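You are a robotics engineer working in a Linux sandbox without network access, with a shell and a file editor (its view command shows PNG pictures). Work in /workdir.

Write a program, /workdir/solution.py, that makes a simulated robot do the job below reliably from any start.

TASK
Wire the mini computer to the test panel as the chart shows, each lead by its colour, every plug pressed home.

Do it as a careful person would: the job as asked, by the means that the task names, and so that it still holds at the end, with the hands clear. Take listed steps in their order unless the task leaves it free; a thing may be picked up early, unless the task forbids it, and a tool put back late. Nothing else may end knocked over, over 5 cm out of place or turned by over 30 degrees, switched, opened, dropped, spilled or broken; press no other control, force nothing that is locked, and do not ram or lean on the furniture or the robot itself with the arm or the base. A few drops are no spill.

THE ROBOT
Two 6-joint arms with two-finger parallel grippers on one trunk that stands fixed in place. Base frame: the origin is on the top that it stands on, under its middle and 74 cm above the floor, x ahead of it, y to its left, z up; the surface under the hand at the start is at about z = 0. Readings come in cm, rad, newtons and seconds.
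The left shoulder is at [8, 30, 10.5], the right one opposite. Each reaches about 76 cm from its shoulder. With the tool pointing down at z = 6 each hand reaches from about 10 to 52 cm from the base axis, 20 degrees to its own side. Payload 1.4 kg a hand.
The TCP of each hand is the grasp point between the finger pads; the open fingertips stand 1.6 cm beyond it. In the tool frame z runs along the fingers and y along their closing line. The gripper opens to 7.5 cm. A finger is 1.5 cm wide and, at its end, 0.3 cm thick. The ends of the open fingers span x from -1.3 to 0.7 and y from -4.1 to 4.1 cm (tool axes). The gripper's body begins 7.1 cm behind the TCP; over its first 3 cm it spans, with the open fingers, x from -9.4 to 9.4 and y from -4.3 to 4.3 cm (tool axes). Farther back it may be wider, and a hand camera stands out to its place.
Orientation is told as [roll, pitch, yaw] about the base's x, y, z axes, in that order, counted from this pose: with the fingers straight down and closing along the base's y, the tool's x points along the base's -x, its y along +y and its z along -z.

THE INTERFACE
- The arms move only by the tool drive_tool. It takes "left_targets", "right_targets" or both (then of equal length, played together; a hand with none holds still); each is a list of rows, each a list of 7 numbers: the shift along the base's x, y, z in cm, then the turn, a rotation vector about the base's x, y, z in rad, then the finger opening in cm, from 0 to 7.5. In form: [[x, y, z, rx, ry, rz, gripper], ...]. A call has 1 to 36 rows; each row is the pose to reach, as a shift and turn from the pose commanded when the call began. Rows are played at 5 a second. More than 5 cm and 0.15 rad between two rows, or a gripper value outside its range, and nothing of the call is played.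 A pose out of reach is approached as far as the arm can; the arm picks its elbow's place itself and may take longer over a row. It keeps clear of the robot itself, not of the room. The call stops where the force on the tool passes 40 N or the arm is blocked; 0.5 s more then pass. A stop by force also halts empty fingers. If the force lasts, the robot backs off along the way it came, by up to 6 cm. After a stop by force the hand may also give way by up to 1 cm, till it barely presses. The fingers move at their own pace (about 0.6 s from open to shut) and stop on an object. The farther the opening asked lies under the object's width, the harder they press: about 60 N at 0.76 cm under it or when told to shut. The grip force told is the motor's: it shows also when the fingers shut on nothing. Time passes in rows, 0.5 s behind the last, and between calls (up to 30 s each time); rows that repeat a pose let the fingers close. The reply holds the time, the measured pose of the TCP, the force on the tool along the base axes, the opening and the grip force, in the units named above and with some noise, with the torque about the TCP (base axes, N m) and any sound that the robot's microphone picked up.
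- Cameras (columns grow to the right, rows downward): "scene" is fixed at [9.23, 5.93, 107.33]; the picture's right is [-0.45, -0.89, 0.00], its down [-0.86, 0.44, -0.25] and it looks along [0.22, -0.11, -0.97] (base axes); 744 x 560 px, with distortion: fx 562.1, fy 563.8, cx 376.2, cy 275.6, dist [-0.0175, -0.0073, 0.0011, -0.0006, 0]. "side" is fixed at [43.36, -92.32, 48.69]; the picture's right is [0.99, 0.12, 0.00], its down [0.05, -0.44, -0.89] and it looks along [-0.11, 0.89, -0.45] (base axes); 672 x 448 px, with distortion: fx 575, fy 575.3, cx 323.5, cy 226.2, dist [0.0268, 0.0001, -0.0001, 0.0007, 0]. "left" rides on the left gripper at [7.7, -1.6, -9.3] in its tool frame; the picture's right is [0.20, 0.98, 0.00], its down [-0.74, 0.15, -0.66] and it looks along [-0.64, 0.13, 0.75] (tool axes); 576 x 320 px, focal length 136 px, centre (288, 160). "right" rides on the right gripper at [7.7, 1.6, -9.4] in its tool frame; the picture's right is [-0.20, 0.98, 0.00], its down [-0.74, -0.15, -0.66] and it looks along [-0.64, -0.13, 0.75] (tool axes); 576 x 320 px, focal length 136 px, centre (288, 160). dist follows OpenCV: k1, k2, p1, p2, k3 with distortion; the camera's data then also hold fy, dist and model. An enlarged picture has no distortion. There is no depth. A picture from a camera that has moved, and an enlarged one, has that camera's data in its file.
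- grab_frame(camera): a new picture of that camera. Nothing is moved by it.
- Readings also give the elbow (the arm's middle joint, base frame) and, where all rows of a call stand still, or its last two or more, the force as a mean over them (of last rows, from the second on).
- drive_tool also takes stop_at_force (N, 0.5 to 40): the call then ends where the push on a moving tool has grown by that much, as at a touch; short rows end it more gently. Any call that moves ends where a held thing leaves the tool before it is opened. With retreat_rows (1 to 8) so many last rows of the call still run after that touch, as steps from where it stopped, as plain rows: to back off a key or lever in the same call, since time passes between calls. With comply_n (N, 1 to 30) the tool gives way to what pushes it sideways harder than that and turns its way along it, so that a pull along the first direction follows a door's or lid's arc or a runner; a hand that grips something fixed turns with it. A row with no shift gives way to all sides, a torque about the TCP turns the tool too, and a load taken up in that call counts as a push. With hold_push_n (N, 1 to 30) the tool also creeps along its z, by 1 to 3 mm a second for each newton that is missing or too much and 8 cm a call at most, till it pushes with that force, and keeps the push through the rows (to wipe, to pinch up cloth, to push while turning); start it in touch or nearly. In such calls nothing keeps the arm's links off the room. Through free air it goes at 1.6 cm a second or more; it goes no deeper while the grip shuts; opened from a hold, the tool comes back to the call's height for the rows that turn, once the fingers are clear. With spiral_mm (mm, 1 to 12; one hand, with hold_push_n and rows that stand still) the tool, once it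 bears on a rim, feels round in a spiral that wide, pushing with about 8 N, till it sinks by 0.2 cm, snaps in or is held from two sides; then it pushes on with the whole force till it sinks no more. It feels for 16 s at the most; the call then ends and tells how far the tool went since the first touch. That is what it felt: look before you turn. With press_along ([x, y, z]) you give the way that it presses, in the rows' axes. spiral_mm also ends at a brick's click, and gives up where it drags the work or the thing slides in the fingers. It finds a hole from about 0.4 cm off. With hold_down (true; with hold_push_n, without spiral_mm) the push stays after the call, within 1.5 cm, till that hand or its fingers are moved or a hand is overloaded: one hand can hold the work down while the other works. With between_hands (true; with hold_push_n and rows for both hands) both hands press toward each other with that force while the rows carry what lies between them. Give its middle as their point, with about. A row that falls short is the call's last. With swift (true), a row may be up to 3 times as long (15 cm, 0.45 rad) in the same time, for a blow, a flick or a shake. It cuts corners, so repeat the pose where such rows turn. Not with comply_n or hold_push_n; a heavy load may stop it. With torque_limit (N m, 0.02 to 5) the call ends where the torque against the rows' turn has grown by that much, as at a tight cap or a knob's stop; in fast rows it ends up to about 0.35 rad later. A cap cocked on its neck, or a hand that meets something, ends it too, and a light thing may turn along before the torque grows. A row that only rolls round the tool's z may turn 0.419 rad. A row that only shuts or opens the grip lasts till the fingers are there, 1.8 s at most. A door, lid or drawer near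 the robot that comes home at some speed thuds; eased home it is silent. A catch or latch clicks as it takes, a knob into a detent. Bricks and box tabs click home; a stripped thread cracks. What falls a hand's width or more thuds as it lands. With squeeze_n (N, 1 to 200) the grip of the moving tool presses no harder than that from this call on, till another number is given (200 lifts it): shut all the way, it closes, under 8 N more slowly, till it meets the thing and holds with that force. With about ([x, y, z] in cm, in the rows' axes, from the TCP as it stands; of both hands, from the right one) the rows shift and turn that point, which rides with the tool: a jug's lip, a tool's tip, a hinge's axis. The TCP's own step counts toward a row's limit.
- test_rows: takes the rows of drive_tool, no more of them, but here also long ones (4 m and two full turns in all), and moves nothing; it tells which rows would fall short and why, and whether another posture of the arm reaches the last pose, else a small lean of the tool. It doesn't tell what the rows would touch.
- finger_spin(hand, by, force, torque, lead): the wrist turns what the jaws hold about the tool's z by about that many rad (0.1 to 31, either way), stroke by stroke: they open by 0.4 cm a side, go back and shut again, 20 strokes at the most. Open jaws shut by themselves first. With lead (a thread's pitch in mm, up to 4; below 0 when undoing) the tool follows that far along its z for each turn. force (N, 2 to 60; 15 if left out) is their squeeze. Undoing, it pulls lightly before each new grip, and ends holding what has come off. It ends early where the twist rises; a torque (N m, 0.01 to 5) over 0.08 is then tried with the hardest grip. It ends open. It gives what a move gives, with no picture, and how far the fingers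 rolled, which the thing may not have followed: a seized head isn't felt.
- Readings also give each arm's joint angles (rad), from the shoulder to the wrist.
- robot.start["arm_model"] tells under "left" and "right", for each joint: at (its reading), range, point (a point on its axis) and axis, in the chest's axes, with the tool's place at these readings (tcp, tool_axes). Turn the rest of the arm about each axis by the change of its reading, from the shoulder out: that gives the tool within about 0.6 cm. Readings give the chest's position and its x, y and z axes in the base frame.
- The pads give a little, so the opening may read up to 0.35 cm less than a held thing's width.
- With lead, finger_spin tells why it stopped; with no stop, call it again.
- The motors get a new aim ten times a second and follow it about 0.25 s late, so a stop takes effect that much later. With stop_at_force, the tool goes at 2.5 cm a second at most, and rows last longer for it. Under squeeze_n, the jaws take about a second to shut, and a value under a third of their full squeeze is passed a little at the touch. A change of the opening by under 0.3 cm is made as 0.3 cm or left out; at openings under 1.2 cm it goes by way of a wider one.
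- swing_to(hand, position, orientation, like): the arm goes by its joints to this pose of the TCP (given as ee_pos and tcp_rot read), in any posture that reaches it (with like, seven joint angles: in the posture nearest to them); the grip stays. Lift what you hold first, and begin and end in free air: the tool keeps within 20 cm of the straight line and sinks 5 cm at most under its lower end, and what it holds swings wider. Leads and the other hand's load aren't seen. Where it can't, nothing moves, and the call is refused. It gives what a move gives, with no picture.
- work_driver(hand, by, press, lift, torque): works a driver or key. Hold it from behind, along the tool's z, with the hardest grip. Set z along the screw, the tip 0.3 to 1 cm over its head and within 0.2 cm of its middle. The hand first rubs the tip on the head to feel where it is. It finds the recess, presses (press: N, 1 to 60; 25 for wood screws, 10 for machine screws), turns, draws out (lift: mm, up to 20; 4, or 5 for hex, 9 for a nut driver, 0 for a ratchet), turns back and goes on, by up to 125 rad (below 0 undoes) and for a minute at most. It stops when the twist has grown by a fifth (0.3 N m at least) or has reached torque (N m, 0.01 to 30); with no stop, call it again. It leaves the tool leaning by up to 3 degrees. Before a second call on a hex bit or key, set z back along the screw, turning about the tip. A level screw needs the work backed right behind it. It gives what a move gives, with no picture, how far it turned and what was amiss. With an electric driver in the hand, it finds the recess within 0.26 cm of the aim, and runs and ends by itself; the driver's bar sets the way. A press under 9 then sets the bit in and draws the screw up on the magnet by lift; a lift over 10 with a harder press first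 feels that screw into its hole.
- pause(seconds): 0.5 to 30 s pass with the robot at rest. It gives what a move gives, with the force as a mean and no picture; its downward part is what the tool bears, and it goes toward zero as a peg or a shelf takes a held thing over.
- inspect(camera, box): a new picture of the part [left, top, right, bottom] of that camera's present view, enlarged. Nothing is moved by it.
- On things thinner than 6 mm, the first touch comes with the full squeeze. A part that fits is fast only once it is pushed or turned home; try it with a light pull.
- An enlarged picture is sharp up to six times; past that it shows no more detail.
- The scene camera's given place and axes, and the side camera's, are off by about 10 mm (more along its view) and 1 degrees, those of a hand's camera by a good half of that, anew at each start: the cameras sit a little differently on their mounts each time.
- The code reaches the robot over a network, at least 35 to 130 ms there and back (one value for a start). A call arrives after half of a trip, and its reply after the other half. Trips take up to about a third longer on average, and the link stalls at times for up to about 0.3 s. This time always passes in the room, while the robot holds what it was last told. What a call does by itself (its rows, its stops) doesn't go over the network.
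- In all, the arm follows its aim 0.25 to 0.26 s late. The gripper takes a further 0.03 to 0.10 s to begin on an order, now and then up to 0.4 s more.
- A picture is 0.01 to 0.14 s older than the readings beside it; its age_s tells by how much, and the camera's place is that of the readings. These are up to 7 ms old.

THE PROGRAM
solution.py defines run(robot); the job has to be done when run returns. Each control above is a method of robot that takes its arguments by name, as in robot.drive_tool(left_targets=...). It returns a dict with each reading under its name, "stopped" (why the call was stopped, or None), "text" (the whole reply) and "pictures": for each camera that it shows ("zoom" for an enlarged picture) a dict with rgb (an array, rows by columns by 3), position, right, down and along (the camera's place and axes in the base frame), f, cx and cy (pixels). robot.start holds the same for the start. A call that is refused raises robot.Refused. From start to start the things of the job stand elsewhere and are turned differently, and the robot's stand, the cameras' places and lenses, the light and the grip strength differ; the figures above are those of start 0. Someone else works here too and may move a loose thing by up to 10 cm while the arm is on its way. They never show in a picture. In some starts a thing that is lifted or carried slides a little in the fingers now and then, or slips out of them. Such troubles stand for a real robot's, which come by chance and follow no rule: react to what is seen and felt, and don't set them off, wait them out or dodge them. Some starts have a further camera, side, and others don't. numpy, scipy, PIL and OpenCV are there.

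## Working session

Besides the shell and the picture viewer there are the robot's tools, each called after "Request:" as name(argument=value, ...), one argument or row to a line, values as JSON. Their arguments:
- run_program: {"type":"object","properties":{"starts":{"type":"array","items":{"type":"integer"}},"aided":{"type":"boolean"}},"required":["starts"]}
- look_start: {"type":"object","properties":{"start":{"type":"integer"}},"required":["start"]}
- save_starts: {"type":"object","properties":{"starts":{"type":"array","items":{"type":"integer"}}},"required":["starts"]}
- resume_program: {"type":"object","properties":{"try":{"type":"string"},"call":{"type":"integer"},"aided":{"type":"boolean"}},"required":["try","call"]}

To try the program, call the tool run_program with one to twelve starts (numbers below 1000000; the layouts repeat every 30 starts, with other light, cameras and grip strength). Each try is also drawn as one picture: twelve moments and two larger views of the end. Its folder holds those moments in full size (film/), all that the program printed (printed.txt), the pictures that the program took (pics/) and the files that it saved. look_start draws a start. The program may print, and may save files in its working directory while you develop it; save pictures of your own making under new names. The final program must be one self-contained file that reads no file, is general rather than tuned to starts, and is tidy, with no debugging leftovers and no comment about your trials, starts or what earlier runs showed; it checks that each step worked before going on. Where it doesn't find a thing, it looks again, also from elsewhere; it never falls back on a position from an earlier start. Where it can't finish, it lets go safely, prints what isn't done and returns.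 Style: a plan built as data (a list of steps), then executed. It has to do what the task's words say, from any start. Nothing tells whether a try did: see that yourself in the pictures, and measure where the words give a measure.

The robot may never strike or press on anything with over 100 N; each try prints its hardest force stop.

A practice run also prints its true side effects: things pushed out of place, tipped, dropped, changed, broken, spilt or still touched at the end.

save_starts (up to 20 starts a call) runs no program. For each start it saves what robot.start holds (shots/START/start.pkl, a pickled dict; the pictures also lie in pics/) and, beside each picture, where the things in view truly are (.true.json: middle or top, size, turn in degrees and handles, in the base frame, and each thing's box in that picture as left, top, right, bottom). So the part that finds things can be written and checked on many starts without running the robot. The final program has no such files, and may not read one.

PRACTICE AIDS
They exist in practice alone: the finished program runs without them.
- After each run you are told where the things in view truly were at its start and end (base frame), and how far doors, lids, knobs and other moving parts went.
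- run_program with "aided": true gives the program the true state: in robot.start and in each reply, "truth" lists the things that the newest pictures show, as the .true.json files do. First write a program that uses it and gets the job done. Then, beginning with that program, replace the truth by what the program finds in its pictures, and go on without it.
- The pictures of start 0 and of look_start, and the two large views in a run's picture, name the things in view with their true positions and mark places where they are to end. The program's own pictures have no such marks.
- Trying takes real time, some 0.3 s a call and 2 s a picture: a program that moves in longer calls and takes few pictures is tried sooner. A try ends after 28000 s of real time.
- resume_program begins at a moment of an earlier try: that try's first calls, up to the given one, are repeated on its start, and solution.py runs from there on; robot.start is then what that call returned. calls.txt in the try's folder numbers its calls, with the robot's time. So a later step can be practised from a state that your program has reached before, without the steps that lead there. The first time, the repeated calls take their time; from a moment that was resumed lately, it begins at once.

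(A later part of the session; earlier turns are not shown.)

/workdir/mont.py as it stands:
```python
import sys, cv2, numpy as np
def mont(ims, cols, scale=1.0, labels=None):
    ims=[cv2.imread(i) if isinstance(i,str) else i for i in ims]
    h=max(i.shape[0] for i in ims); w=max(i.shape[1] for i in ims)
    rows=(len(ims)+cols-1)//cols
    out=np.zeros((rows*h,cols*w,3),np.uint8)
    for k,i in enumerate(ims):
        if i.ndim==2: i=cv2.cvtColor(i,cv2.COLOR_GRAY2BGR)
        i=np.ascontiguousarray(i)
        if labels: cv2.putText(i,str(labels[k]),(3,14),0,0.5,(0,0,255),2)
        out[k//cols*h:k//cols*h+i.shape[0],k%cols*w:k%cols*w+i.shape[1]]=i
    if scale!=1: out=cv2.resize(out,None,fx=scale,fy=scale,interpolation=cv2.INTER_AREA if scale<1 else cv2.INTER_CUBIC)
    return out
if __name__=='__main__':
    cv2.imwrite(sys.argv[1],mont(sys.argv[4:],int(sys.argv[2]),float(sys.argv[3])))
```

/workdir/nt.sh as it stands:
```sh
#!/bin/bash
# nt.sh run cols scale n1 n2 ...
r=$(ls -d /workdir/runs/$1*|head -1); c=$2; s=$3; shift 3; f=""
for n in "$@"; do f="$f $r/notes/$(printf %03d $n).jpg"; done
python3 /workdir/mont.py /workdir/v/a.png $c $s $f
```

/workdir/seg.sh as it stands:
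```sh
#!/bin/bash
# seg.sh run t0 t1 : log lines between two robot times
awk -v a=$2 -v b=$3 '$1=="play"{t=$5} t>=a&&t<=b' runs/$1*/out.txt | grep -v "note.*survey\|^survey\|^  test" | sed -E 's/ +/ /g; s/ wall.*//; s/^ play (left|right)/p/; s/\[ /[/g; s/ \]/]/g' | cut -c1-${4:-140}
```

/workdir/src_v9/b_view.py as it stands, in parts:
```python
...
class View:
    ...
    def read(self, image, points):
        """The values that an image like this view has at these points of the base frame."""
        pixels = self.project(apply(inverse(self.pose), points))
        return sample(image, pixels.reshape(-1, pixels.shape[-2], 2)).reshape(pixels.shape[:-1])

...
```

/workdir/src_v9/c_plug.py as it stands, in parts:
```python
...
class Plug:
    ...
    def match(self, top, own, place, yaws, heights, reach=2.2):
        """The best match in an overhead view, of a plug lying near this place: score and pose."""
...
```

```bash
cd /workdir; for s in 118; do echo == $s; python3 sm.py 048_start$s | cut -c1-600 | head -70; done
```

```text
== 118
S2 
35 R green: 0.82(37.1 -34.6)-90 | SHIFT i0 r2.4 n4 | grip -0.03 n6 | bed(34 -30)-92 c-3.2 | S1 0.82(33.6 -31.9)-81 | grip -0.05 n9 | felt -0.218 | DONE | S2 
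112 R white: 0.67(26.5 -44.6)81 | SHIFT i0 r3.5 n16 | grip -0.11 n20 | bed(34 -38)-77 c-1.8 | S2 0.79(33.7 -40.2)141 | SHIFT i0 r3.3 n24 | grip 0.06 n27 | !! the fingers did not close on the lead alone n27 
171 R white: 0.79(33.7 -40.2)141 | S2 0.68(33.7 -40.2)141 | SHIFT i0 r2.3 n31 | grip 0.06 n34 | !! the fingers did not close on the lead alone n34 | S2 0.58(33.6 -40.2)141 
204 R white: 0.58(33.6 -40.2)141 | SHIFT i27 r2.9 n37 | HIGH 0.491 | grip -0.54 n39 | !! the fingers did not close on the lead alone n39 
234 R white: 0.58(33.6 -40.2)141 | S2 0.58(33.5 -40.4)143 | SHIFT i30 r4.1 n43 | grip -0.35 n45 | bed(33 -11)-34 c10.5 | S1 0.79(33.4 -39.8)-45 | !! the lead is not where it was n49 | S2 0.67(33.5 -39.6)-38 
296 R white: 0.67(33.5 -39.6)-38 | SHIFT i4 r2.1 n52 | grip -0.35 n54 | bed(33 -29)-34 c-1.8 | S4 0.57(30.4 -29.4)15 | HIGH 0.304 | grip -0.69 n62 | ONSIDE | bed(33 -33)-63 c-0.7 | S2 0.83(33.9 -31.4)165 | SHIFT i0 r6.0 n65 | grip -0.11 n68 | bed(34 -30)-92 c-1.2 | S2 0.82(35.9 -29.4)-126 | SHIFT i0 r4.9 n72 | grip -0.11 n75 | bed(33 -32)-92 c1.0 | S2 0.76(36.1 -29.9)-135 | SHIFT i0 r4.7 n79 | grip -0.09 n83 | bed(31 -30)-92 c2.9 | S2 0.69(34.9 -31.4)-158 | !! the plug does not come within reach n86 
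490 R white: 0.69(34.9 -31.4)-158 | SHIFT i0 r5.8 n87 | grip 0.13 n89 | bed(30 -19)-63 c1.8 | S1 0.81(36.4 -17.9)-59 | grip -0.69 n93 | ONSIDE | STOP row 3 (right hand): the force on the tool passed its limit  | bed(33 -11)-20 c-0.0 | S8 | !! the plug is not to be seen n101 | S8 
614 R black: 0.84(26.6 -33.8)-75 | grip -0.05 n111 | DONE | S8 
683 R red: 0.88(16.8 -43.9)-90 | SHIFT i0 r3.1 n124 | STOP row 6 (right hand): the force on the tool passed its limit  | grip -0.09 n126 | bed(24 -32)-92 c-2.3 | S1 0.74(24.2 -34.1)-75 | grip -0.11 n129 | DONE | S8 
776 R yellow: 0.85(31.2 -46.0)-81 | grip -0.11 n142 | DONE | S8 
837 R white: | S8 | !! the plug is not to be seen n161 
854 R white: | S8 | !! the plug is not to be seen n169 | S8 
889 R white: | S8 0.40(44.8 -47.7)113 | !! the lead is out of reach n186 
907 R white: 0.40(44.8 -47.7)113 | S8 | !! the plug is not to be seen n194 | S8 
944 R white: | S8 | !! the plug is not to be seen n210 
961 R white: | S8 | !! the plug is not to be seen n218 | S8 
996 R white: | S8 0.36(45.0 -48.4)119 | !! the lead is out of reach n235 
1014 R white: 0.36(45.0 -48.4)119 | S8 | !! the plug is not to be seen n243 | S8 
1049 R white: | S8 0.38(47.7 -44.6)0 | !! the lead is out of reach n260 
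1067 R white: 0.38(47.7 -44.6)0 | S8 | !! the plug is not to be seen n268 | S8 
1103 R white: | S8 | !! the plug is not to be seen n284 
1120 R white: | S8 | !! the plug is not to be seen n292 | S8 
1159 R white: | S8 | !! the plug is not to be seen n313 
1177 R white: | S8 | !! the plug is not to be seen n321 | S8 
1212 R white: | S8 | !! the plug is not to be seen n337 
1229 R white: | S8 | !! the plug is not to be seen n345 | S8 
1264 R white: | S8 | !! the plug is not to be seen n361 
1281 R white: | S8 | !! the plug is not to be seen n369 | S8 
1319 R white: | S8 | !! the plug is not to be seen n390 
1337 R white: | S8 | !! the plug is not to be seen n398 | S8 0.37(32.2 -14.3)-141 
1372 R white: 0.37(32.2 -14.3)-141 | SHIFT i0 r3.2 n407 | !! the lead is not where it was n409 
1377 R white: 0.37(32.2 -14.3)-141 | S8 | !! the plug is not to be seen n417 | S8 
1412 R white: | S8 | !! the plug is not to be seen n433 
1429 R white: | S8 | !! the plug is not to be seen n441 | S8 
1469 R white: | S8 | !! the plug is not to be seen n462 
1487 R white: | S8 | !! the plug is not to be seen n470 | S8 
1522 R white: | S8 | !! the plug is not to be seen n486 
1540 R white: | S8 | !! the plug is not to be seen n494 | S8 
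1576 R white: | S8 | !! the plug is not to be seen n510 
1593 R white: | S8 | !! the plug is not to be seen n518 | S3 0.68(37.3 1.3)59 
1624 L green(room): 0.71(35.9 17.4)113 | SHIFT i0 r2.1 n527 | HIGH 0.321 | grip -0.05 n530 | bed(34 26)77 c-2.5 | S2 0.75(32.9 27.0)68 
1660 L white: 0.63(30.8 8.6)75 | STOP row 5 (left hand): the force on the tool passed its limit a | HIGH 0.56 | grip -0.69 n535 | ONSIDE | bed(33 11)49 c-2.8 | S2 0.69(30.4 11.2)45 | HIGH 0.399 | grip -0.69 n541 | ONSIDE | !! the fingers did not close on the cord n541 
1720 L white: 0.69(30.4 11.2)45 | S1 0.68(31.5 11.3)45 | HIGH 0.401 | grip -0.69 n546 | ONSIDE | !! the fingers did not close on the cord n546 | S2 0.71(30.4 11.3)45 
1760 L white: 0.71(30.4 11.3)45 | HIGH 0.421 | grip -0.69 n551 | ONSIDE | !! the fingers did not close on the cord n551 
1788 L white: 0.71(30.4 11.3)45 | S1 0.67(31.6 11.2)45 | HIGH 0.416 | grip -0.69 n556 | ONSIDE | !! the fingers did not close on the cord n556 | S2 0.72(30.5 11.2)45 
1827 L white: 0.72(30.5 11.2)45 | HIGH 0.404 | grip -0.69 n561 | ONSIDE | !! the fingers did not close on the cord n561 
1855 L white: 0.72(30.5 11.2)45 | S1 0.65(31.7 11.2)45 | HIGH 0.484 | grip -0.69 n566 | ONSIDE | !! the fingers did not close on the cord n566 | S2 0.70(30.8 11.1)45 
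1891 L green: 0.69(33.4 26.8)68 | HIGH 0.354 | grip -0.03 n570 | DONE | S2 
1967 L yellow: 0.74(22.0 19.7)89 | SHIFT i0 r1.9 n580 | grip -0.11 n582 | bed(21 17)49 c-1.5 | S2 0.79(19.9 17.8)59 | grip -0.08 n586 | DONE | S2 
2041 L white: 0.71(30.8 11.1)45 | !! the lead is out of reach there n593 
2048 L white: 0.71(30.8 11.1)45 | S2 0.60(30.8 11.1)45 | SHIFT i1 r1.2 n596 | grip -0.25 n598 | bed(26 23)49 c-2.2 | !! a plug came out of its socket n598 | bed(26 23)49 c-3.1 | check yellow 0.0 0.0 0.0 | check yellow 0.0 0.0 0.0 | check yellow 0.0 0.0 0.0 | check yellow 0.0 0.0 0.0 | S2 0.70(32.6 12.0)59 
2101 L black: 0.67(20.4 33.2)83 | SHIFT i0 r2.4 n613 | grip -0.05 n615 | bed(24 32)92 c-3.2 | S1 0.79(25.2 34.5)83 | grip -0.05 n618 | DONE | S2 
2184 L white: 0.71(32.6 12.1)59 | grip -0.69 n627 | ONSIDE | bed(33 11)20 c0.8 | S2 0.74(33.2 13.3)51 | STOP row 5 (left hand): the force on the tool passed its limit a | HIGH 0.383 | grip -0.69 n633 | ONSIDE | !! the fingers did not close on the cord n633 
2237 L white: 0.74(33.2 13.3)51 | S1 0.74(33.0 13.3)51 | STOP row 5 (left hand): the force on the tool passed its limit a | HIGH 0.435 | grip -0.69 n638 | ONSIDE | !! the fingers did not close on the cord n638 | S2 0.75(33.0 13.4)51 
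2275 L yellow: 0.63(35.4 17.2)6 | !! the lead is out of reach there n641 
2280 L yellow: 0.63(35.4 17.2)6 | S4 0.63(36.3 17.4)0 | SHIFT i5 r2.1 n646 | grip -0.23 n648 | bed(32 15)20 c7.5 | !! a plug came out of its socket n648 | bed(32 15)20 c6.6 | check black 0.649 -0.161 1.639 | check green 0.0 0.0 0.0 | check black 0.706 -0.192 2.229 | check green 0.0 0.0 0.0 | check black 0.452 -0.239 0.746 | check green 0.0 0.0 0.0 | check black 0.462 -0.184 2.649 | check green 0.0 0.0 0.0 | S3 0.57(27.5 18.1)59 
2341 L red: 0.81(15.3 23.5)89 | SHIFT i1 r6.3 n664 | HIGH 0.31 | grip -0.35 n666 | bed(22 23)63 c-1.7 | S2 0.80(20.6 21.7)68 | grip -0.11 n670 | DONE | S4 
2427 L white: 0.69(31.2 10.7)68 | grip -0.69 n680 | ONSIDE | bed(35 32)92 c1.3 | S2 0.81(30.6 27.1)83 | grip -0.11 n685 | DONE | S8 
2520 L yellow: 0.70(27.6 20.1)53 | !! another cord hangs over the plug n700 
2531 L yellow: 0.70(27.6 20.1)53 | S8 0.59(27.5 20.0)53 | SHIFT i7 r1.5 n709 | HIGH 0.479 | grip -0.32 n711 | bed(22 19)49 c8.0 | S2 0.62(18.2 14.4)29 | grip -0.11 n715 | DONE 
2645 L black(reseat): | RESEAT black True 
2675 L white(reseat): | RESEAT white True | S3 
2709 L green: 0.77(32.9 21.3)8 | grip 0.07 n741 | !! the fingers did not close on the lead alone n741 
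2724 L green: 0.77(32.9 21.3)8 | S2 0.60(32.1 20.9)15 | SHIFT i1 r2.4 n745 | grip -0.37 n747 | bed(30 27)20 c-2.8 | S1 0.75(30.2 28.1)21 | grip 0.07 n750 | !! the fingers did not close on the lead alone n750 | S2 0.67(29.9 27.8)21 
2769 L green: 0.67(29.9 27.8)21 | SHIFT i1 r7.5 n753 | grip -0.37 n755 | bed(25 30)77 c-2.3 | S1 0.68(25.3 32.0)66 | grip -0.05 n758 | DONE | check black 0.7 -0.207 2.528 
2839 R yellow(reseat): | RESEAT yellow True | S8 
2886 R white: 0.37(33.7 -18.5)-66 | !! the lead is not where it was n787 
2893 R white: 0.37(33.7 -18.5)-66 | S8 0.37(35.2 -19.4)-38 | !! the lead is out of reach n796 | S8 
2929 R white: | S8 | !! the plug is not to be seen n812 
```

```bash
cd /workdir; ./seg.sh 048_start113 378 440 160; ./nt.sh 048_start113 3 0.6 63 64 65 66 70 71
```

```text
p 15 t 379.5 at [33.05 25.56 12.83] err [0.05 0.13 -0.17 -0.28 -0.29 1.6] F [-3.5, 0.3, -1.8] gap 7.5
p 5 t 382.4 at [20.51 24.95 11.77] err [0.51 0.52 -0.23 1.08 -0.26 -0.25] F [2.8, 0.3, 1.5] gap 7.5
order white green yellow black red
STEP left plug the white lead into USB B 382.4
 note 65 trace keep 58
SHIFT white 14 4.584
p 22 t 389.8 at [40.84 1.63 4.61] err [-0.24 0.4 -1.49 0.88 1.69 0.86] F [3.5, -3.5, 0.9] gap 1.82
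 note 66 cord 0.02 keep 59
cord 0.022 [44.47 -0.24 0.03] [0. 0. 86.67]
SETBACK the lead is not where it was
p 3 t 391.4 at [43.92 -1.31 11.21] err [0. 0.24 0.4 -1.35 -0.5 0.66] F [-5.8, 5.7, -2.8] gap 1.82
STEP left plug the white lead into USB B 391.4
p 18 t 395.6 at [33.2 25.31 12.57] err [0.2 -0.12 -0.43 0.12 1.2 -0.8] F [3.9, -0.6, 1.2] gap 7.47
p 5 t 398.5 at [20.63 24.84 11.64] err [0.63 0.41 -0.36 1.03 -0.28 -0.25] F [1.0, 1.0, 0.2] gap 7.47
p 6 t 402.0 at [18.81 12.16 11.62] err [-0.19 0.73 -0.38 1.14 0.35 -0.52] F [-1.6, 2.1, -2.0] gap 7.47
p 5 t 405.5 at [26.99 15.48 12.83] err [-0.01 0.05 -0.17 -0.51 -0.12 1.02] F [-3.5, 0.7, -1.2] gap 7.47
 note 71 trace keep 63
SETBACK the lead is out of reach
STEP left look at the loose plugs 405.5
p 5 t 408.9 at [32.69 25.33 12.72] err [-0.31 -0.1 -0.28 -0.12 0.68 0.91] F [-2.7, 0.1, -1.1] gap 7.47
p 5 t 411.9 at [20.73 24.92 11.95] err [0.73 0.49 -0.05 0.78 -0.24 -0.1] F [2.5, 0.7, 0.9] gap 7.47
p 6 t 415.6 at [18.89 12.09 11.59] err [-0.11 0.66 -0.41 1.36 0.26 -0.54] F [-1.4, 2.3, -1.5] gap 7.47
p 5 t 419.0 at [27.03 15.26 12.75] err [0.03 -0.17 -0.25 -0.39 -0.4 1.12] F [-2.4, 0.4, -1.2] gap 7.47
order black white green yellow red
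STEP left make room at the white plug 419.0
 note 76 trace keep 67
SETBACK the lead is out of reach
STEP left look at the loose plugs 419.0
p 5 t 423.1 at [32.52 25.37 12.92] err [-0.48 -0.06 -0.08 -0.07 0.91 1.08] F [-3.6, -0.3, -1.5] gap 7.47
p 5 t 426.3 at [20.7 24.61 11.67] err [0.7 0.18 -0.33 0.87 -0.15 -0.17] F [2.4, -0.1, 1.4] gap 7.47
p 6 t 429.9 at [18.88 12.09 11.54] err [-0.12 0.66 -0.46 1.3 0.11 -0.53] F [-1.2, 2.5, -1.6] gap 7.47
p 5 t 433.2 at [26.94 15.22 12.81] err [-0.06 -0.21 -0.19 -0.39 -0.23 1.12] F [-3.2, 1.3, -2.0] gap 7.47
p 6 t 437.0 at [28.61 30.29 12.54] err [0.61 -0.14 -0.46 -0. 0.46 1.2] F [3.9, -0.7, 0.7] gap 7.47
p 4 t 440.0 at [35.61 31.01 13.] err [-0.17 -0.42 0. -0.12 0.28 0.51] F [-3.6, -0.9, -2.3] gap 7.47
order white green yellow black red
STEP left plug the white lead into USB B 440.0
 note 83 trace keep 73
SETBACK the lead is out of reach
STEP left plug the white lead into USB B 440.0
```

View /workdir/v/a.png

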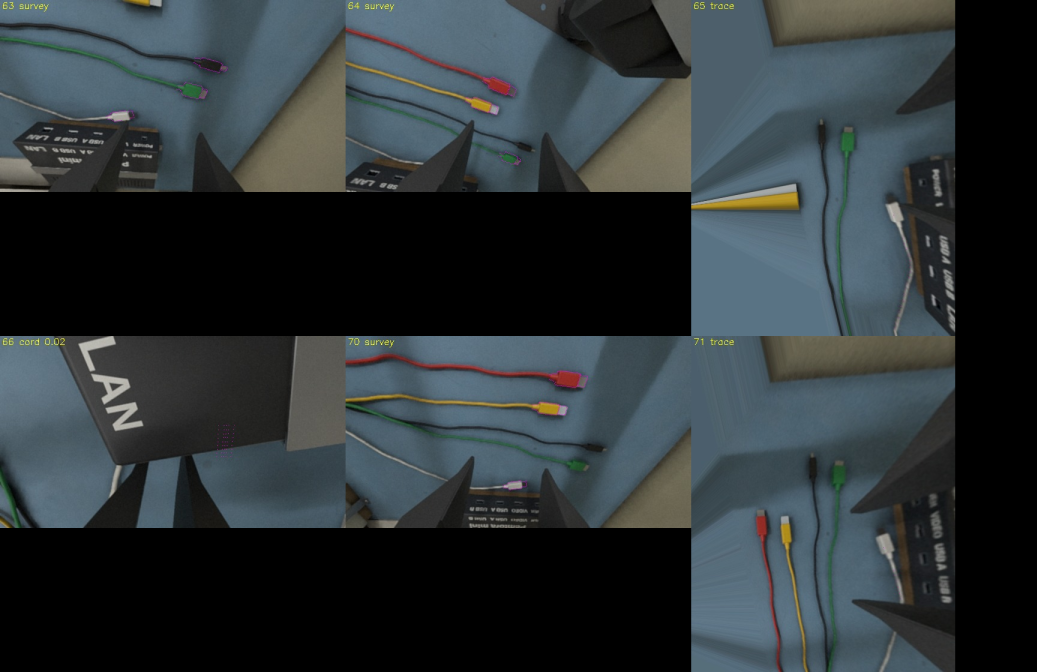

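```bash
cd /workdir; ./seg.sh 048_start118 100 150 150 | grep -v "^p " | head -30; ./nt.sh 048_start118 3 0.8 14 15 16 17 18 19; cp v/a.png v/b.png; ./nt.sh 048_start116 3 0.8 76 77 78 88 89 90 91 93 94 95 96 101
```

```text
tip [0.19 -0.03 -0.11 0.03 0.01 -0.25]
STOP stopped in row 12 (right hand): the arm was blocked; the commanded pose is now the measured one
tip [1. -0.16 -0.02 0.04 -1.52 -0.69]
DONE green snap
STEP right look at the loose plugs 108.2
order white black red yellow
STEP right plug the white lead into KEYS 112.9
 note 16 trace keep 18
SHIFT white 0 3.516
 note 17 plug white 0.74 keep 19
 note 18 plug white 0.61 keep 19
roll 0.004
lying 0.678 [26.28 -44.32 0.02] [0. 0.02 82.64]
grasp [0. 0. 0.] 1.597 2.3
 note 19 plug white 0.71 keep 20
 note 20 plug white 0.21 keep 20
roll 0.065
lying 0.712 [26.34 -44.28 0.02] [0. -0.01 82.57]
grip -0.11 [-0.02 -0.1 -0.12]
bed [33.65 -38.49 0.5] -77.349 -1.792
laid 1.49
```

View /workdir/v/b.png

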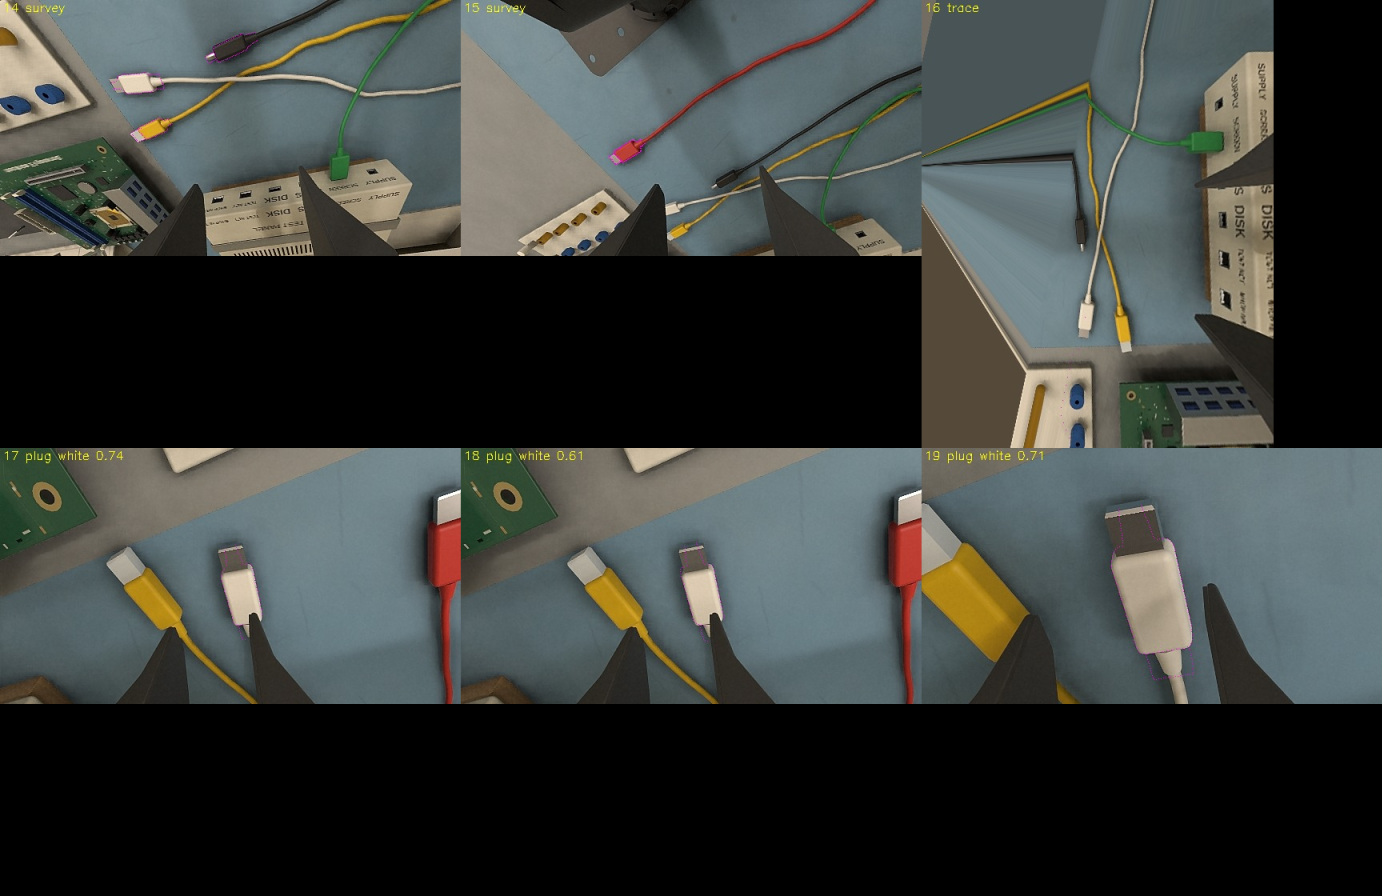

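View /workdir/v/a.png

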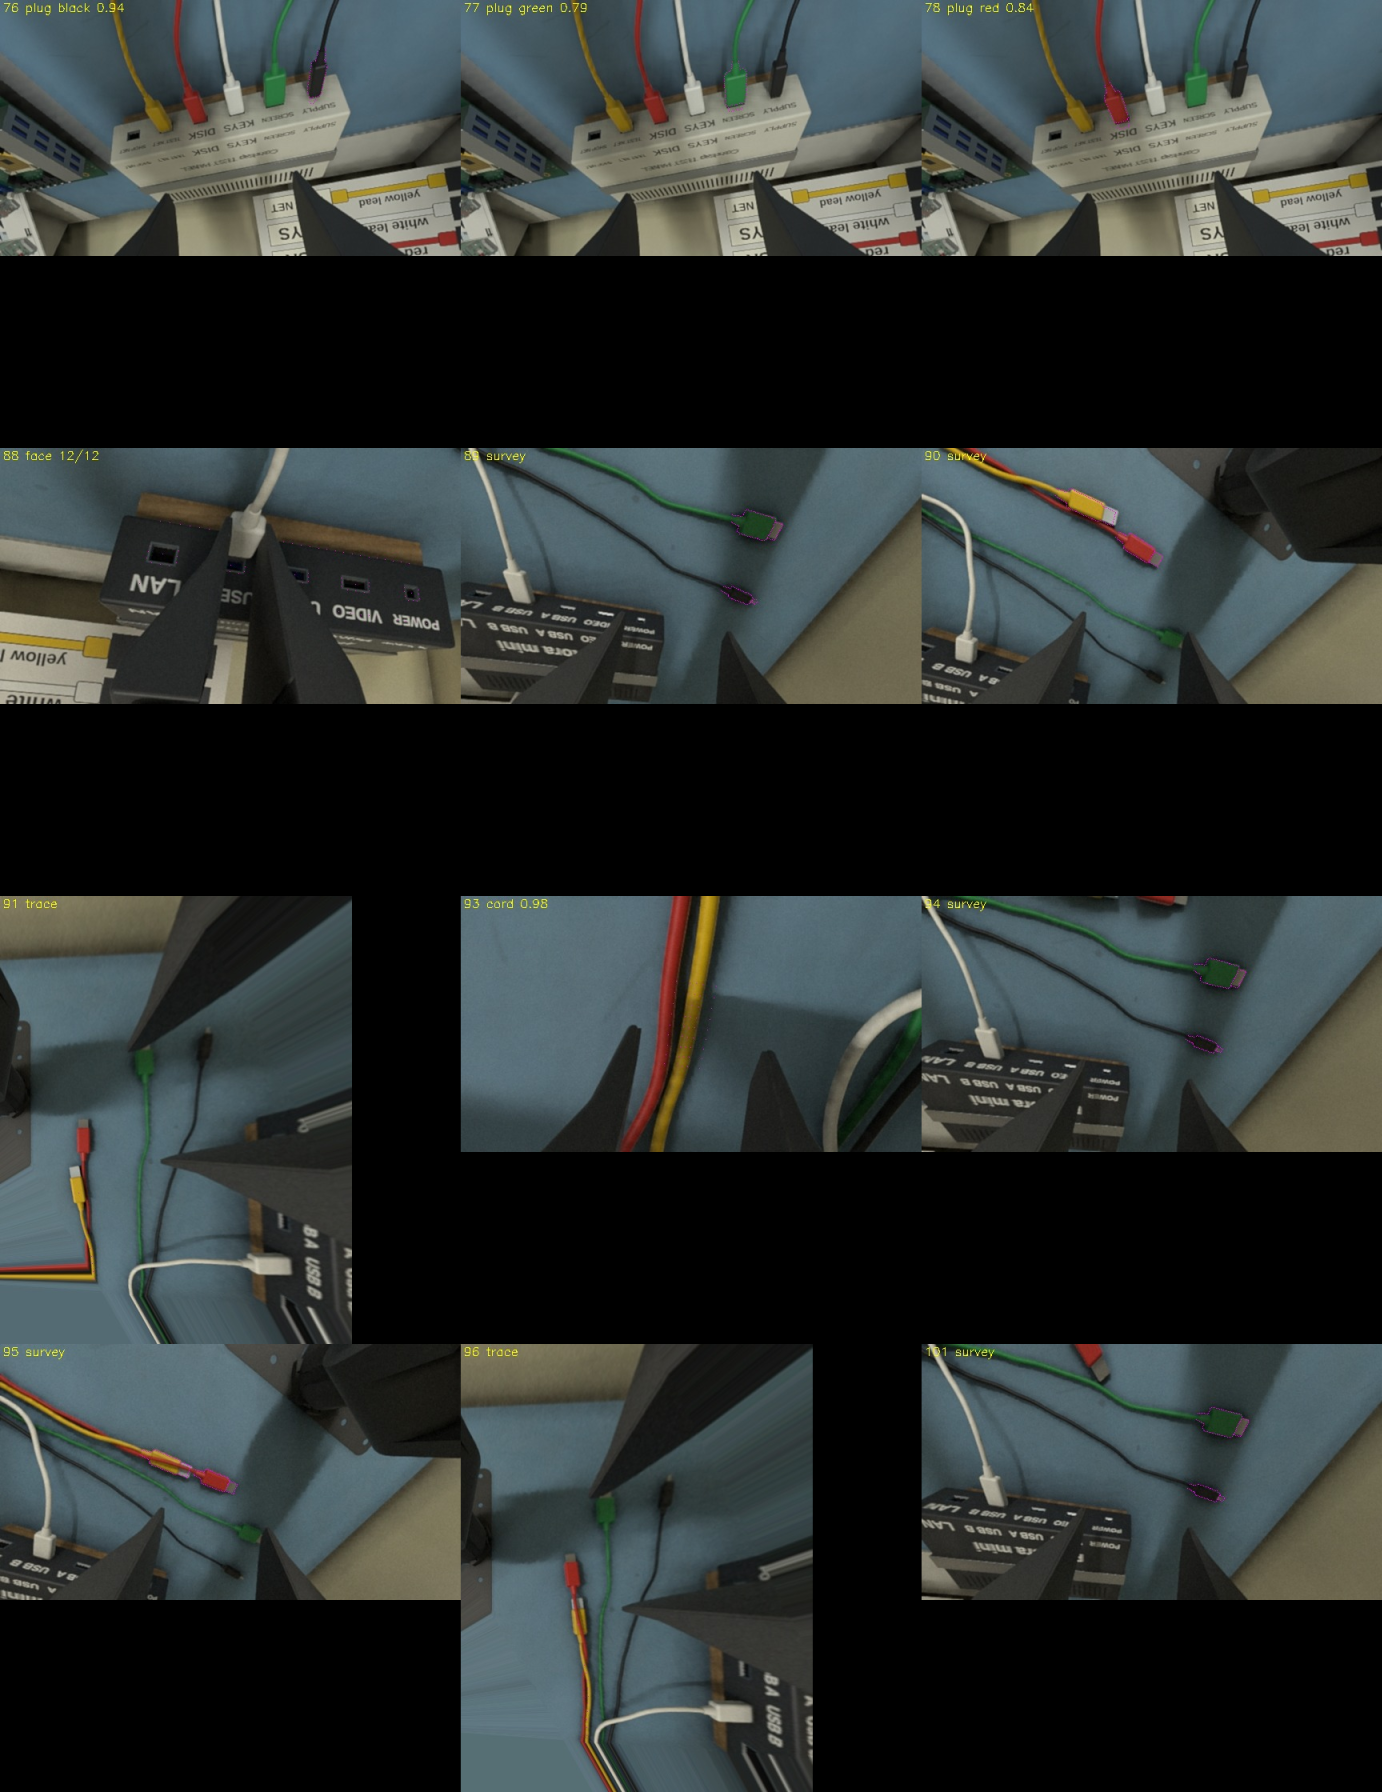

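```bash
cd /workdir; ./nt.sh 048_start116 3 0.75 99 102 110 120 121 122 123 127 128; cp v/a.png v/b.png; ./nt.sh 048_start118 3 0.75 21 22 26 48 63 90 94 96 101; grep -h "SHIFT\|^ *grip \|SETBACK a plug" runs/04[4-8]*/out.txt | head -5; cat devlog.py; cat dev.py | head -70
```

```text
grip -0.3 [0.08 0.21 0.02]
grip -0.3 [0.12 0.05 0.27]
grip 0.29 [ 0.13 -0.01  0.17]
grip 0.23 [ 0.03 -0.04  0.28]
grip -0.11 [-0.15  0.07 -0.01]
import numpy as np, cv2, os, pickle, time
np.set_printoptions(precision=2,suppress=True,linewidth=220)
S=dict(n=0,k=0,on=False,out=None,notes=[])
def begin():
    S.update(on=True,out=open('out.txt','w'),n=0,k=0); os.makedirs('notes',exist_ok=True); os.makedirs('keep',exist_ok=True)
T0=time.time()
def CLOCK(): return '%.0f/%.0f'%(time.time()-T0,time.process_time())
def LOG(*a):
    if S['out']: print(*[round(float(x),3) if isinstance(x,(float,np.floating)) else x for x in a],file=S['out'],flush=True)
def NOTE(tag,view,px):
    im=view.rgb[...,::-1].clip(0,255).astype(np.uint8).copy()
    for p in px:
        if 0<=p[0]<view.width-1 and 0<=p[1]<view.height-1: im[int(round(p[1])),int(round(p[0]))]=(255,0,255)
    cv2.putText(im,'%d %s'%(S['n'],tag),(3,14),0,.5,(0,255,255),1)
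    if S['on']: cv2.imwrite('notes/%03d.jpg'%S['n'],im,[1,92]); LOG('  note',S['n'],tag,'keep',S['k']-1)
    else: S['notes'].append(im)
    S['n']+=1
def KEEP(arm,view):
    if not S['on']: return
    r={k:v for k,v in arm.reply.items() if k not in('pictures','arm_model')}
    pickle.dump(dict(jpg=cv2.imencode('.png',view.rgb.astype(np.uint8))[1],focal=view.focal,centre=view.centre,pose=view.pose,mat=view.mat,hidden=cv2.imencode('.png',view.hidden.astype(np.uint8))[1],name=arm.name,in_camera=arm.in_camera,tool=arm.pose,gap=arm.gap,reply=r),open('keep/%03d.pkl'%S['k'],'wb')); S['k']+=1
def TRUTH(arm,colour=None): return [t for t in arm.reply.get('truth',[]) if 'plug' in t['name'] and (colour is None or colour in t['name'])]
def load(run,k):
    import core,glob
    d=pickle.load(open(glob.glob(f'/workdir/runs/{run}*')[0]+'/keep/%03d.pkl'%k,'rb'))
    v=core.View(cv2.imdecode(d['jpg'],1),d['focal'],d['centre'],d['pose'],d['mat']); v.hidden=cv2.imdecode(d['hidden'],0).astype(np.float32); v.d=d
    return v
import numpy as np, pickle, os, time
from scipy.spatial.transform import Rotation as Rot
R0=np.diag([-1.,1,-1])
def rpy(r,p,y): return Rot.from_euler('xyz',[r,p,y]).as_matrix()@R0
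def pose(rep,h): return np.array(rep[h+'_ee_pos'],float), rpy(*rep[h+'_tcp_rot'])
def rv(R): return Rot.from_matrix(R).as_rotvec()
def rm(v): return Rot.from_rotvec(v).as_matrix()
class Dev:
    def __init__(s,robot):
        s.r=robot; s.last=robot.start; s.cmd={h:pose(robot.start,h) for h in('left','right')}; s.g={'left':7.5,'right':7.5}; s.log=[]
    def move(s,goals,step=3.,hold=1,**kw):
        n=1
        for h,(p,R,g) in goals.items():
            n=max(n,int(np.ceil(np.linalg.norm(p-s.cmd[h][0])/step)),int(np.ceil(np.linalg.norm(rv(R@s.cmd[h][1].T))/0.12)))
        args={}
        for h,(p,R,g) in goals.items():
            d=np.array(p)-s.cmd[h][0]; w=rv(R@s.cmd[h][1].T)
            args[h+'_targets']=[[*map(float,d*min(1,k/n)),*map(float,w*min(1,k/n)),g] for k in range(1,n+1+hold)]
            s.cmd[h]=(np.array(p,float),R)
        s.last=s.r.drive_tool(**args,**kw)
        for h in goals:
            p,R=pose(s.last,h)
            print(h,'t',s.last['t'],'cmd',np.round(s.cmd[h][0],2),'err',np.round(p-s.cmd[h][0],2),np.round(np.degrees(rv(R@s.cmd[h][1].T)),1),'F',s.last[h+'_force'],'gap',s.last[h+'_finger_gap'],s.last['stopped'])
        return s.last
    def snap(s,cam,box=None,tag=''):
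        r=s.r.grab_frame(camera=cam) if box is None else s.r.inspect(camera=cam,box=[int(b) for b in box])
        s.log.append((tag,cam,box,r,s.last)); return r
    def save(s,name='log.pkl'): pickle.dump(s.log,open(name,'wb'))
IDX=[0,1,3,4,5,6]
def skew(a): return np.array([[0,-a[2],a[1]],[a[2],0,-a[0]],[-a[1],a[0],0]])
class Kin:
    def __init__(s,start,h):
        m=start['arm_model'][h]; c=np.array(start['chest position'])
        s.at=np.array(m['at'])[IDX]; s.lim=np.array(m['range'])[IDX]; s.pt=np.array(m['point'])[IDX]+c
        s.ax=np.array(m['axis'])[IDX]; s.ax/=np.linalg.norm(s.ax,axis=1)[:,None]; s.tcp=np.array(m['tcp'])+c
        u,_,v=np.linalg.svd(np.array(m['tool_axes']).T); s.R=u@v
        s.K=[skew(a) for a in s.ax]
    def fk(s,q,jac=False):
        R=np.eye(3); t=np.zeros(3); P=[];Ax=[]
        for i in range(6):
            P.append(R@s.pt[i]+t); Ax.append(R@s.ax[i])
            a=q[i]-s.at[i]; K=s.K[i]; Ri=np.eye(3)+np.sin(a)*K+(1-np.cos(a))*K@K
            t=t+R@(s.pt[i]-Ri@s.pt[i]); R=R@Ri
        p=R@s.tcp+t
        if not jac: return p,R@s.R
        Ax=np.array(Ax); return p,R@s.R,np.vstack([np.cross(Ax,p-np.array(P)).T,Ax.T])
    def ik(s,p,R,q,lim=True):
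        q=np.array(q,float); W=np.array([1,1,1,20,20,20.])
        for i in range(60):
            pp,RR,J=s.fk(q,True); e=np.r_[p-pp,rv(R@RR.T)]*W
            if np.linalg.norm(e)<1e-4: break
            J=J*W[:,None]; d=np.linalg.solve(J.T@J+0.05*np.eye(6),J.T@e); d*=min(1,0.4/np.abs(d).max())
            q=q+d
            if lim: q=np.clip(q,s.lim[:,0],s.lim[:,1])
        return q,np.linalg.norm(e)
def joints(rep,h): return np.array(rep[h+'_joint angles'])[IDX]
BAND=np.array([9,20,-20,16,14,13])*1e-3
class Dev2(Dev):
    def __init__(s,robot):
        super().__init__(robot); s.K={h:Kin(robot.start,h) for h in('left','right')}; s.rec=[]
    def q(s,h): return s.K[h].ik(*pose(s.last,h),joints(s.last,h),lim=False)[0]
    def jrows(s,h,qs,g,**kw):
        rows=[]
        for q in qs:
            p,R=s.K[h].fk(q); rows.append([*map(float,p-s.cmd[h][0]),*map(float,rv(R@s.cmd[h][1].T)),g])
        s.cmd[h]=(p,R); s.last=s.r.drive_tool(**{h+'_targets':rows},**kw)
        if s.last['stopped']: print('STOP',s.last['stopped'])
        s.rec.append(dict(h=h,t=s.last['t'],qs=qs,q=s.q(h),J=s.K[h].fk(s.q(h),True)[2],F=np.r_[s.last[h+'_force'],s.last[h+'_torque']]))
    def settle(s,h,p,R,g):
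        q=s.K[h].ik(np.array(p,float),R,s.q(h))[0]
```

View /workdir/v/b.png

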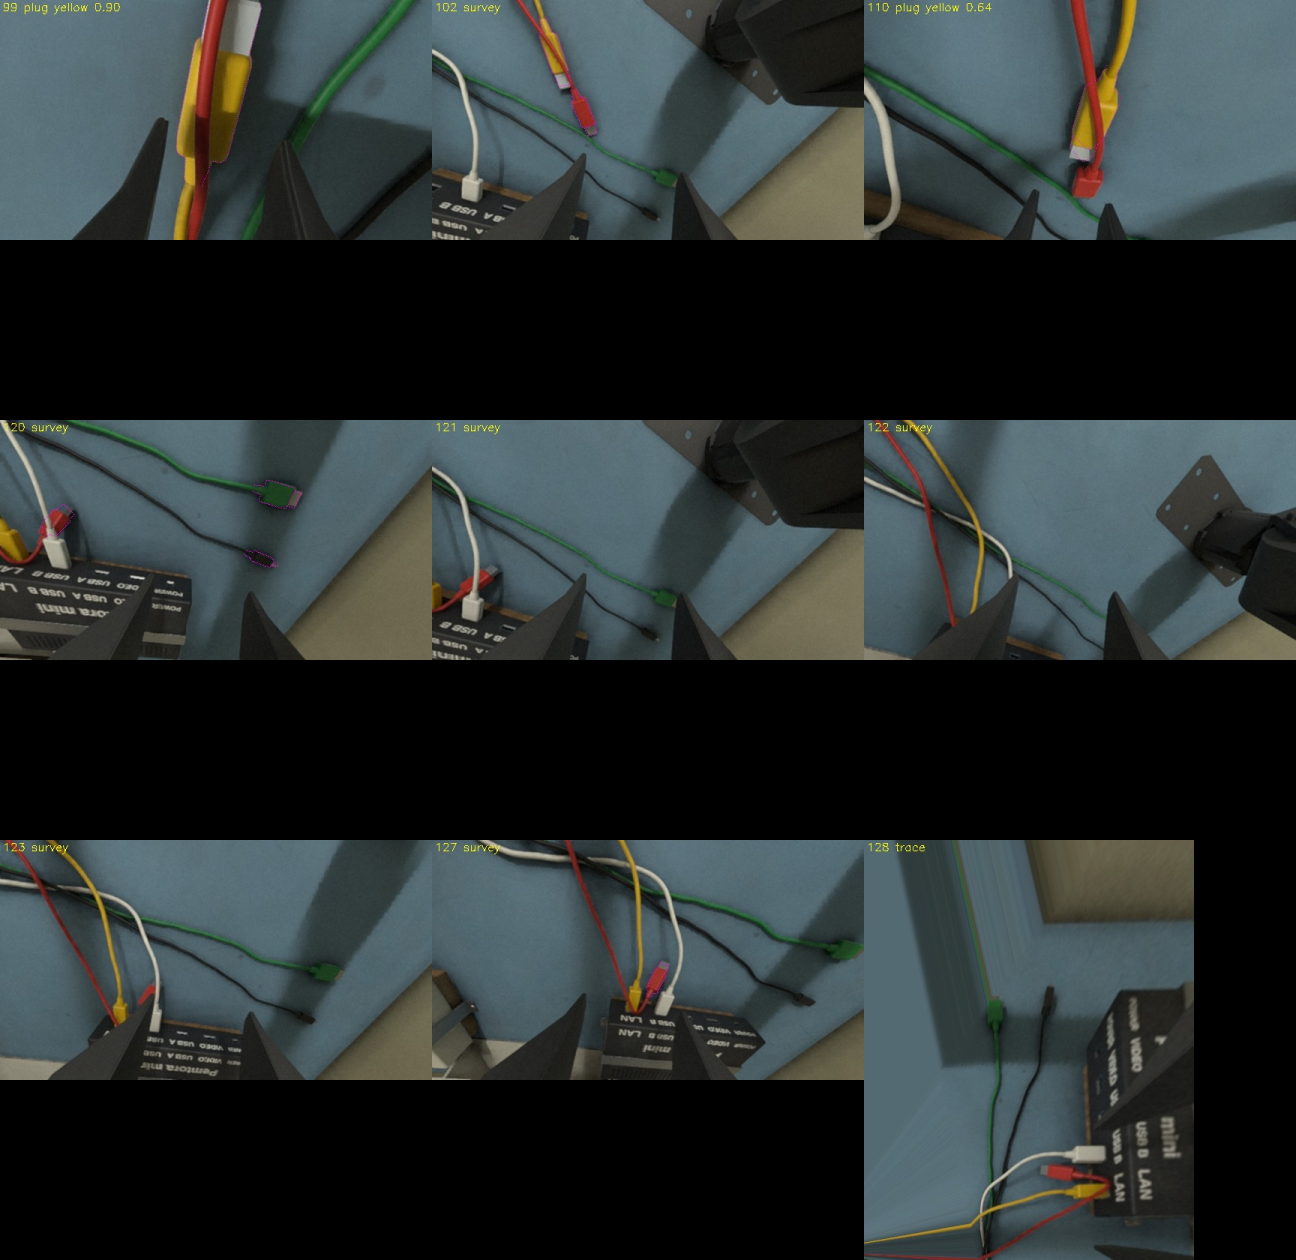

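View /workdir/v/a.png

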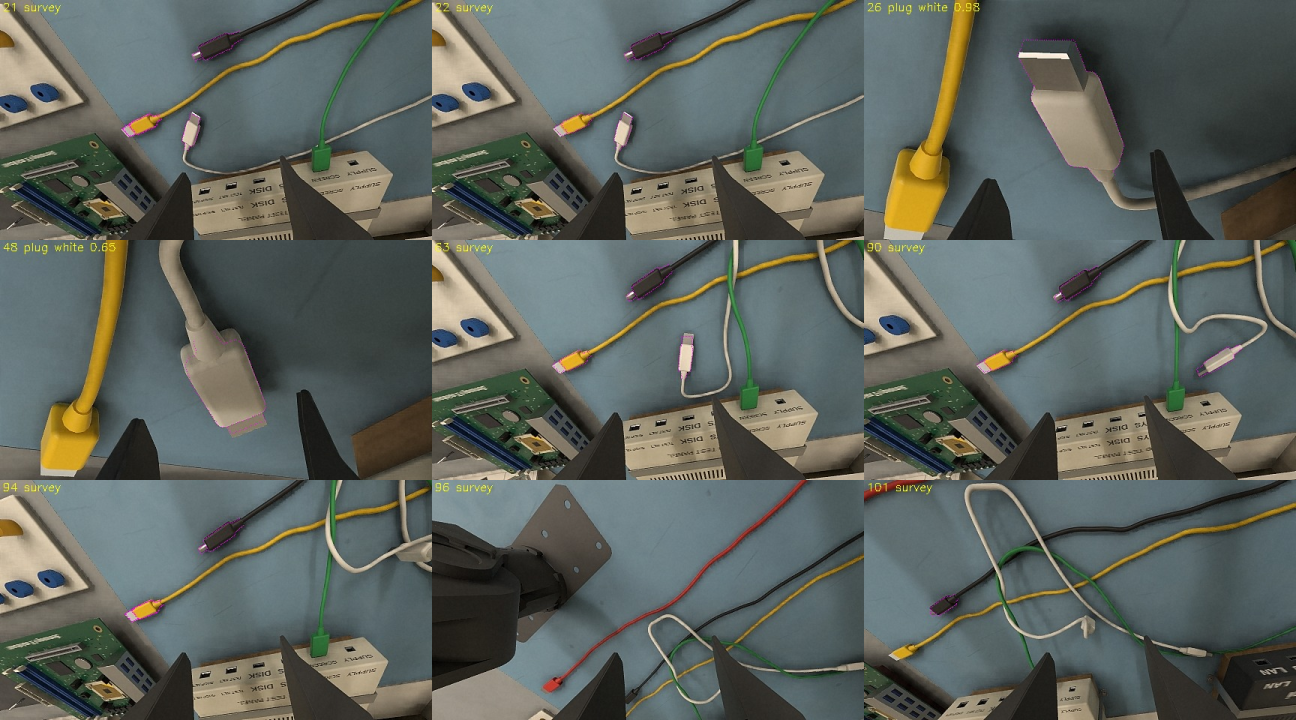

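```bash
cd /workdir; cat > /tmp/s1.py <<'E'
import glob,re,collections
rows=[]
for f in sorted(glob.glob('runs/0[34]*/out.txt')):
    run=f.split('/')[1]
    if int(run[:3])<36: continue
    L=open(f).read().split('\n')
    for i,l in enumerate(L):
        m=re.match(r'SHIFT (\w+) (\d+) ([\d.]+)',l)
        if m and int(m[2])>0:
            g=None;after='';note=None
            for k in range(i+1,min(i+200,len(L))):
                if L[k].startswith('STEP') or L[k].startswith('SHIFT') or L[k].startswith('survey'): break
                mm=re.match(r'\s+note (\d+) cord ([\d.]+) keep (\d+)',L[k])
                if mm: note=(int(mm[1]),int(mm[3]))
                if L[k].startswith('grip ') and g is None: g=float(L[k].split()[1])
                if L[k].startswith('SETBACK'): after=L[k][8:40]
            if g is not None: rows.append((g,run,m[1],int(m[2]),float(m[3]),note,after))
print(len(rows))
print(collections.Counter(round(r[0],2) for r in rows if r[3]>=2).most_common())
for r in sorted(rows):
    if r[0]>-.29 or r[6]: print(r)
import pickle; pickle.dump(rows,open('/tmp/cordrows.pkl','wb'))
E
python3 /tmp/s1.py; ls runs/04[4-8]*/keep -d | wc -l; ls runs/03*/keep -d | wc -l; df -h . | tail -1; nproc; grep -n "#dev" src/c_plug.py
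```

```text
127
[(-0.34, 12), (-0.32, 11), (-0.54, 6), (-0.28, 6), (-0.36, 6), (-0.37, 5), (-0.35, 4), (-0.26, 4), (-0.33, 4), (-0.31, 3), (-0.23, 2), (-0.3, 2), (-0.25, 2), (-0.29, 1), (-0.18, 1), (-0.24, 1), (-0.27, 1), (-0.2, 1), (-0.14, 1)]
(-0.54, '039_start62', 'yellow', 1, 4.267, (18, 16), 'the fingers did not close on the')
(-0.54, '046_start102', 'yellow', 3, 2.478, (119, 110), 'the fingers did not close on the')
(-0.54, '046_start103', 'green', 9, 1.663, (6, 9), 'the fingers did not close on the')
(-0.54, '046_start103', 'green', 11, 1.799, (11, 13), 'the fingers did not close on the')
(-0.54, '048_start117', 'black', 3, 0.382, (36, 37), 'the fingers did not close on the')
(-0.54, '048_start117', 'black', 5, 1.793, (41, 41), 'the fingers did not close on the')
(-0.54, '048_start118', 'white', 27, 2.861, (39, 34), 'the fingers did not close on the')
(-0.37, '037_start62', 'yellow', 6, 1.494, (112, 98), 'stopped in row 4 (left hand): th')
(-0.28, '046_start102', 'black', 11, 1.495, (190, 157), '')
(-0.28, '046_start102', 'black', 12, 2.205, (200, 166), '')
(-0.28, '047_start122', 'black', 4, 1.811, (86, 80), '')
(-0.28, '048_start110', 'black', 4, 2.494, (111, 102), '')
(-0.28, '048_start119', 'green', 4, 1.907, (38, 36), '')
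(-0.28, '048_start119', 'green', 17, 2.848, (30, 29), '')
(-0.28, '048_start119', 'red', 1, 5.677, (86, 78), '')
(-0.27, '046_start103', 'green', 1, 1.416, (18, 19), '')
(-0.27, '046_start104', 'black', 6, 1.351, (128, 117), '')
(-0.26, '037_start62', 'yellow', 12, 2.035, (139, 119), '')
(-0.26, '046_start62', 'yellow', 2, 1.693, (142, 128), '')
(-0.26, '046_start92', 'yellow', 2, 1.533, (55, 54), '')
(-0.26, '048_start117', 'green', 23, 2.284, (109, 96), '')
(-0.25, '048_start114', 'yellow', 1, 1.066, (109, 99), '')
(-0.25, '048_start118', 'white', 1, 1.163, (598, 541), 'a plug came out of its socket')
(-0.25, '048_start119', 'green', 3, 1.226, (154, 134), '')
(-0.25, '048_start119', 'green', 8, 0.833, (146, 127), '')
(-0.24, '046_start103', 'yellow', 3, 1.84, (98, 86), '')
(-0.23, '046_start62', 'yellow', 4, 1.981, (99, 98), '')
(-0.23, '048_start118', 'yellow', 5, 2.097, (648, 576), 'a plug came out of its socket')
(-0.2, '048_start116', 'yellow', 8, 1.921, (93, 84), '')
(-0.18, '037_start62', 'yellow', 4, 1.986, (167, 140), '')
(-0.14, '048_start119', 'green', 23, 1.465, (114, 98), '')
27
25
/dev/vda        252G   11G   71G  13% /
2
77:    def note(self, view, pose, share):  #dev
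78:        NOTE('plug %s %.2f' % (self.colour, share), view, self.outline(view, pose, 3)[2])  #dev
181:        self.note(view, inverse(view.pose) @ pose, share)  #dev
182:        self.raw = pose, share, score  #dev
222:        NOTE('cord %.2f' % scores.max(), view, view.project(apply(inverse(view.pose) @ best, strip)))  #dev
```

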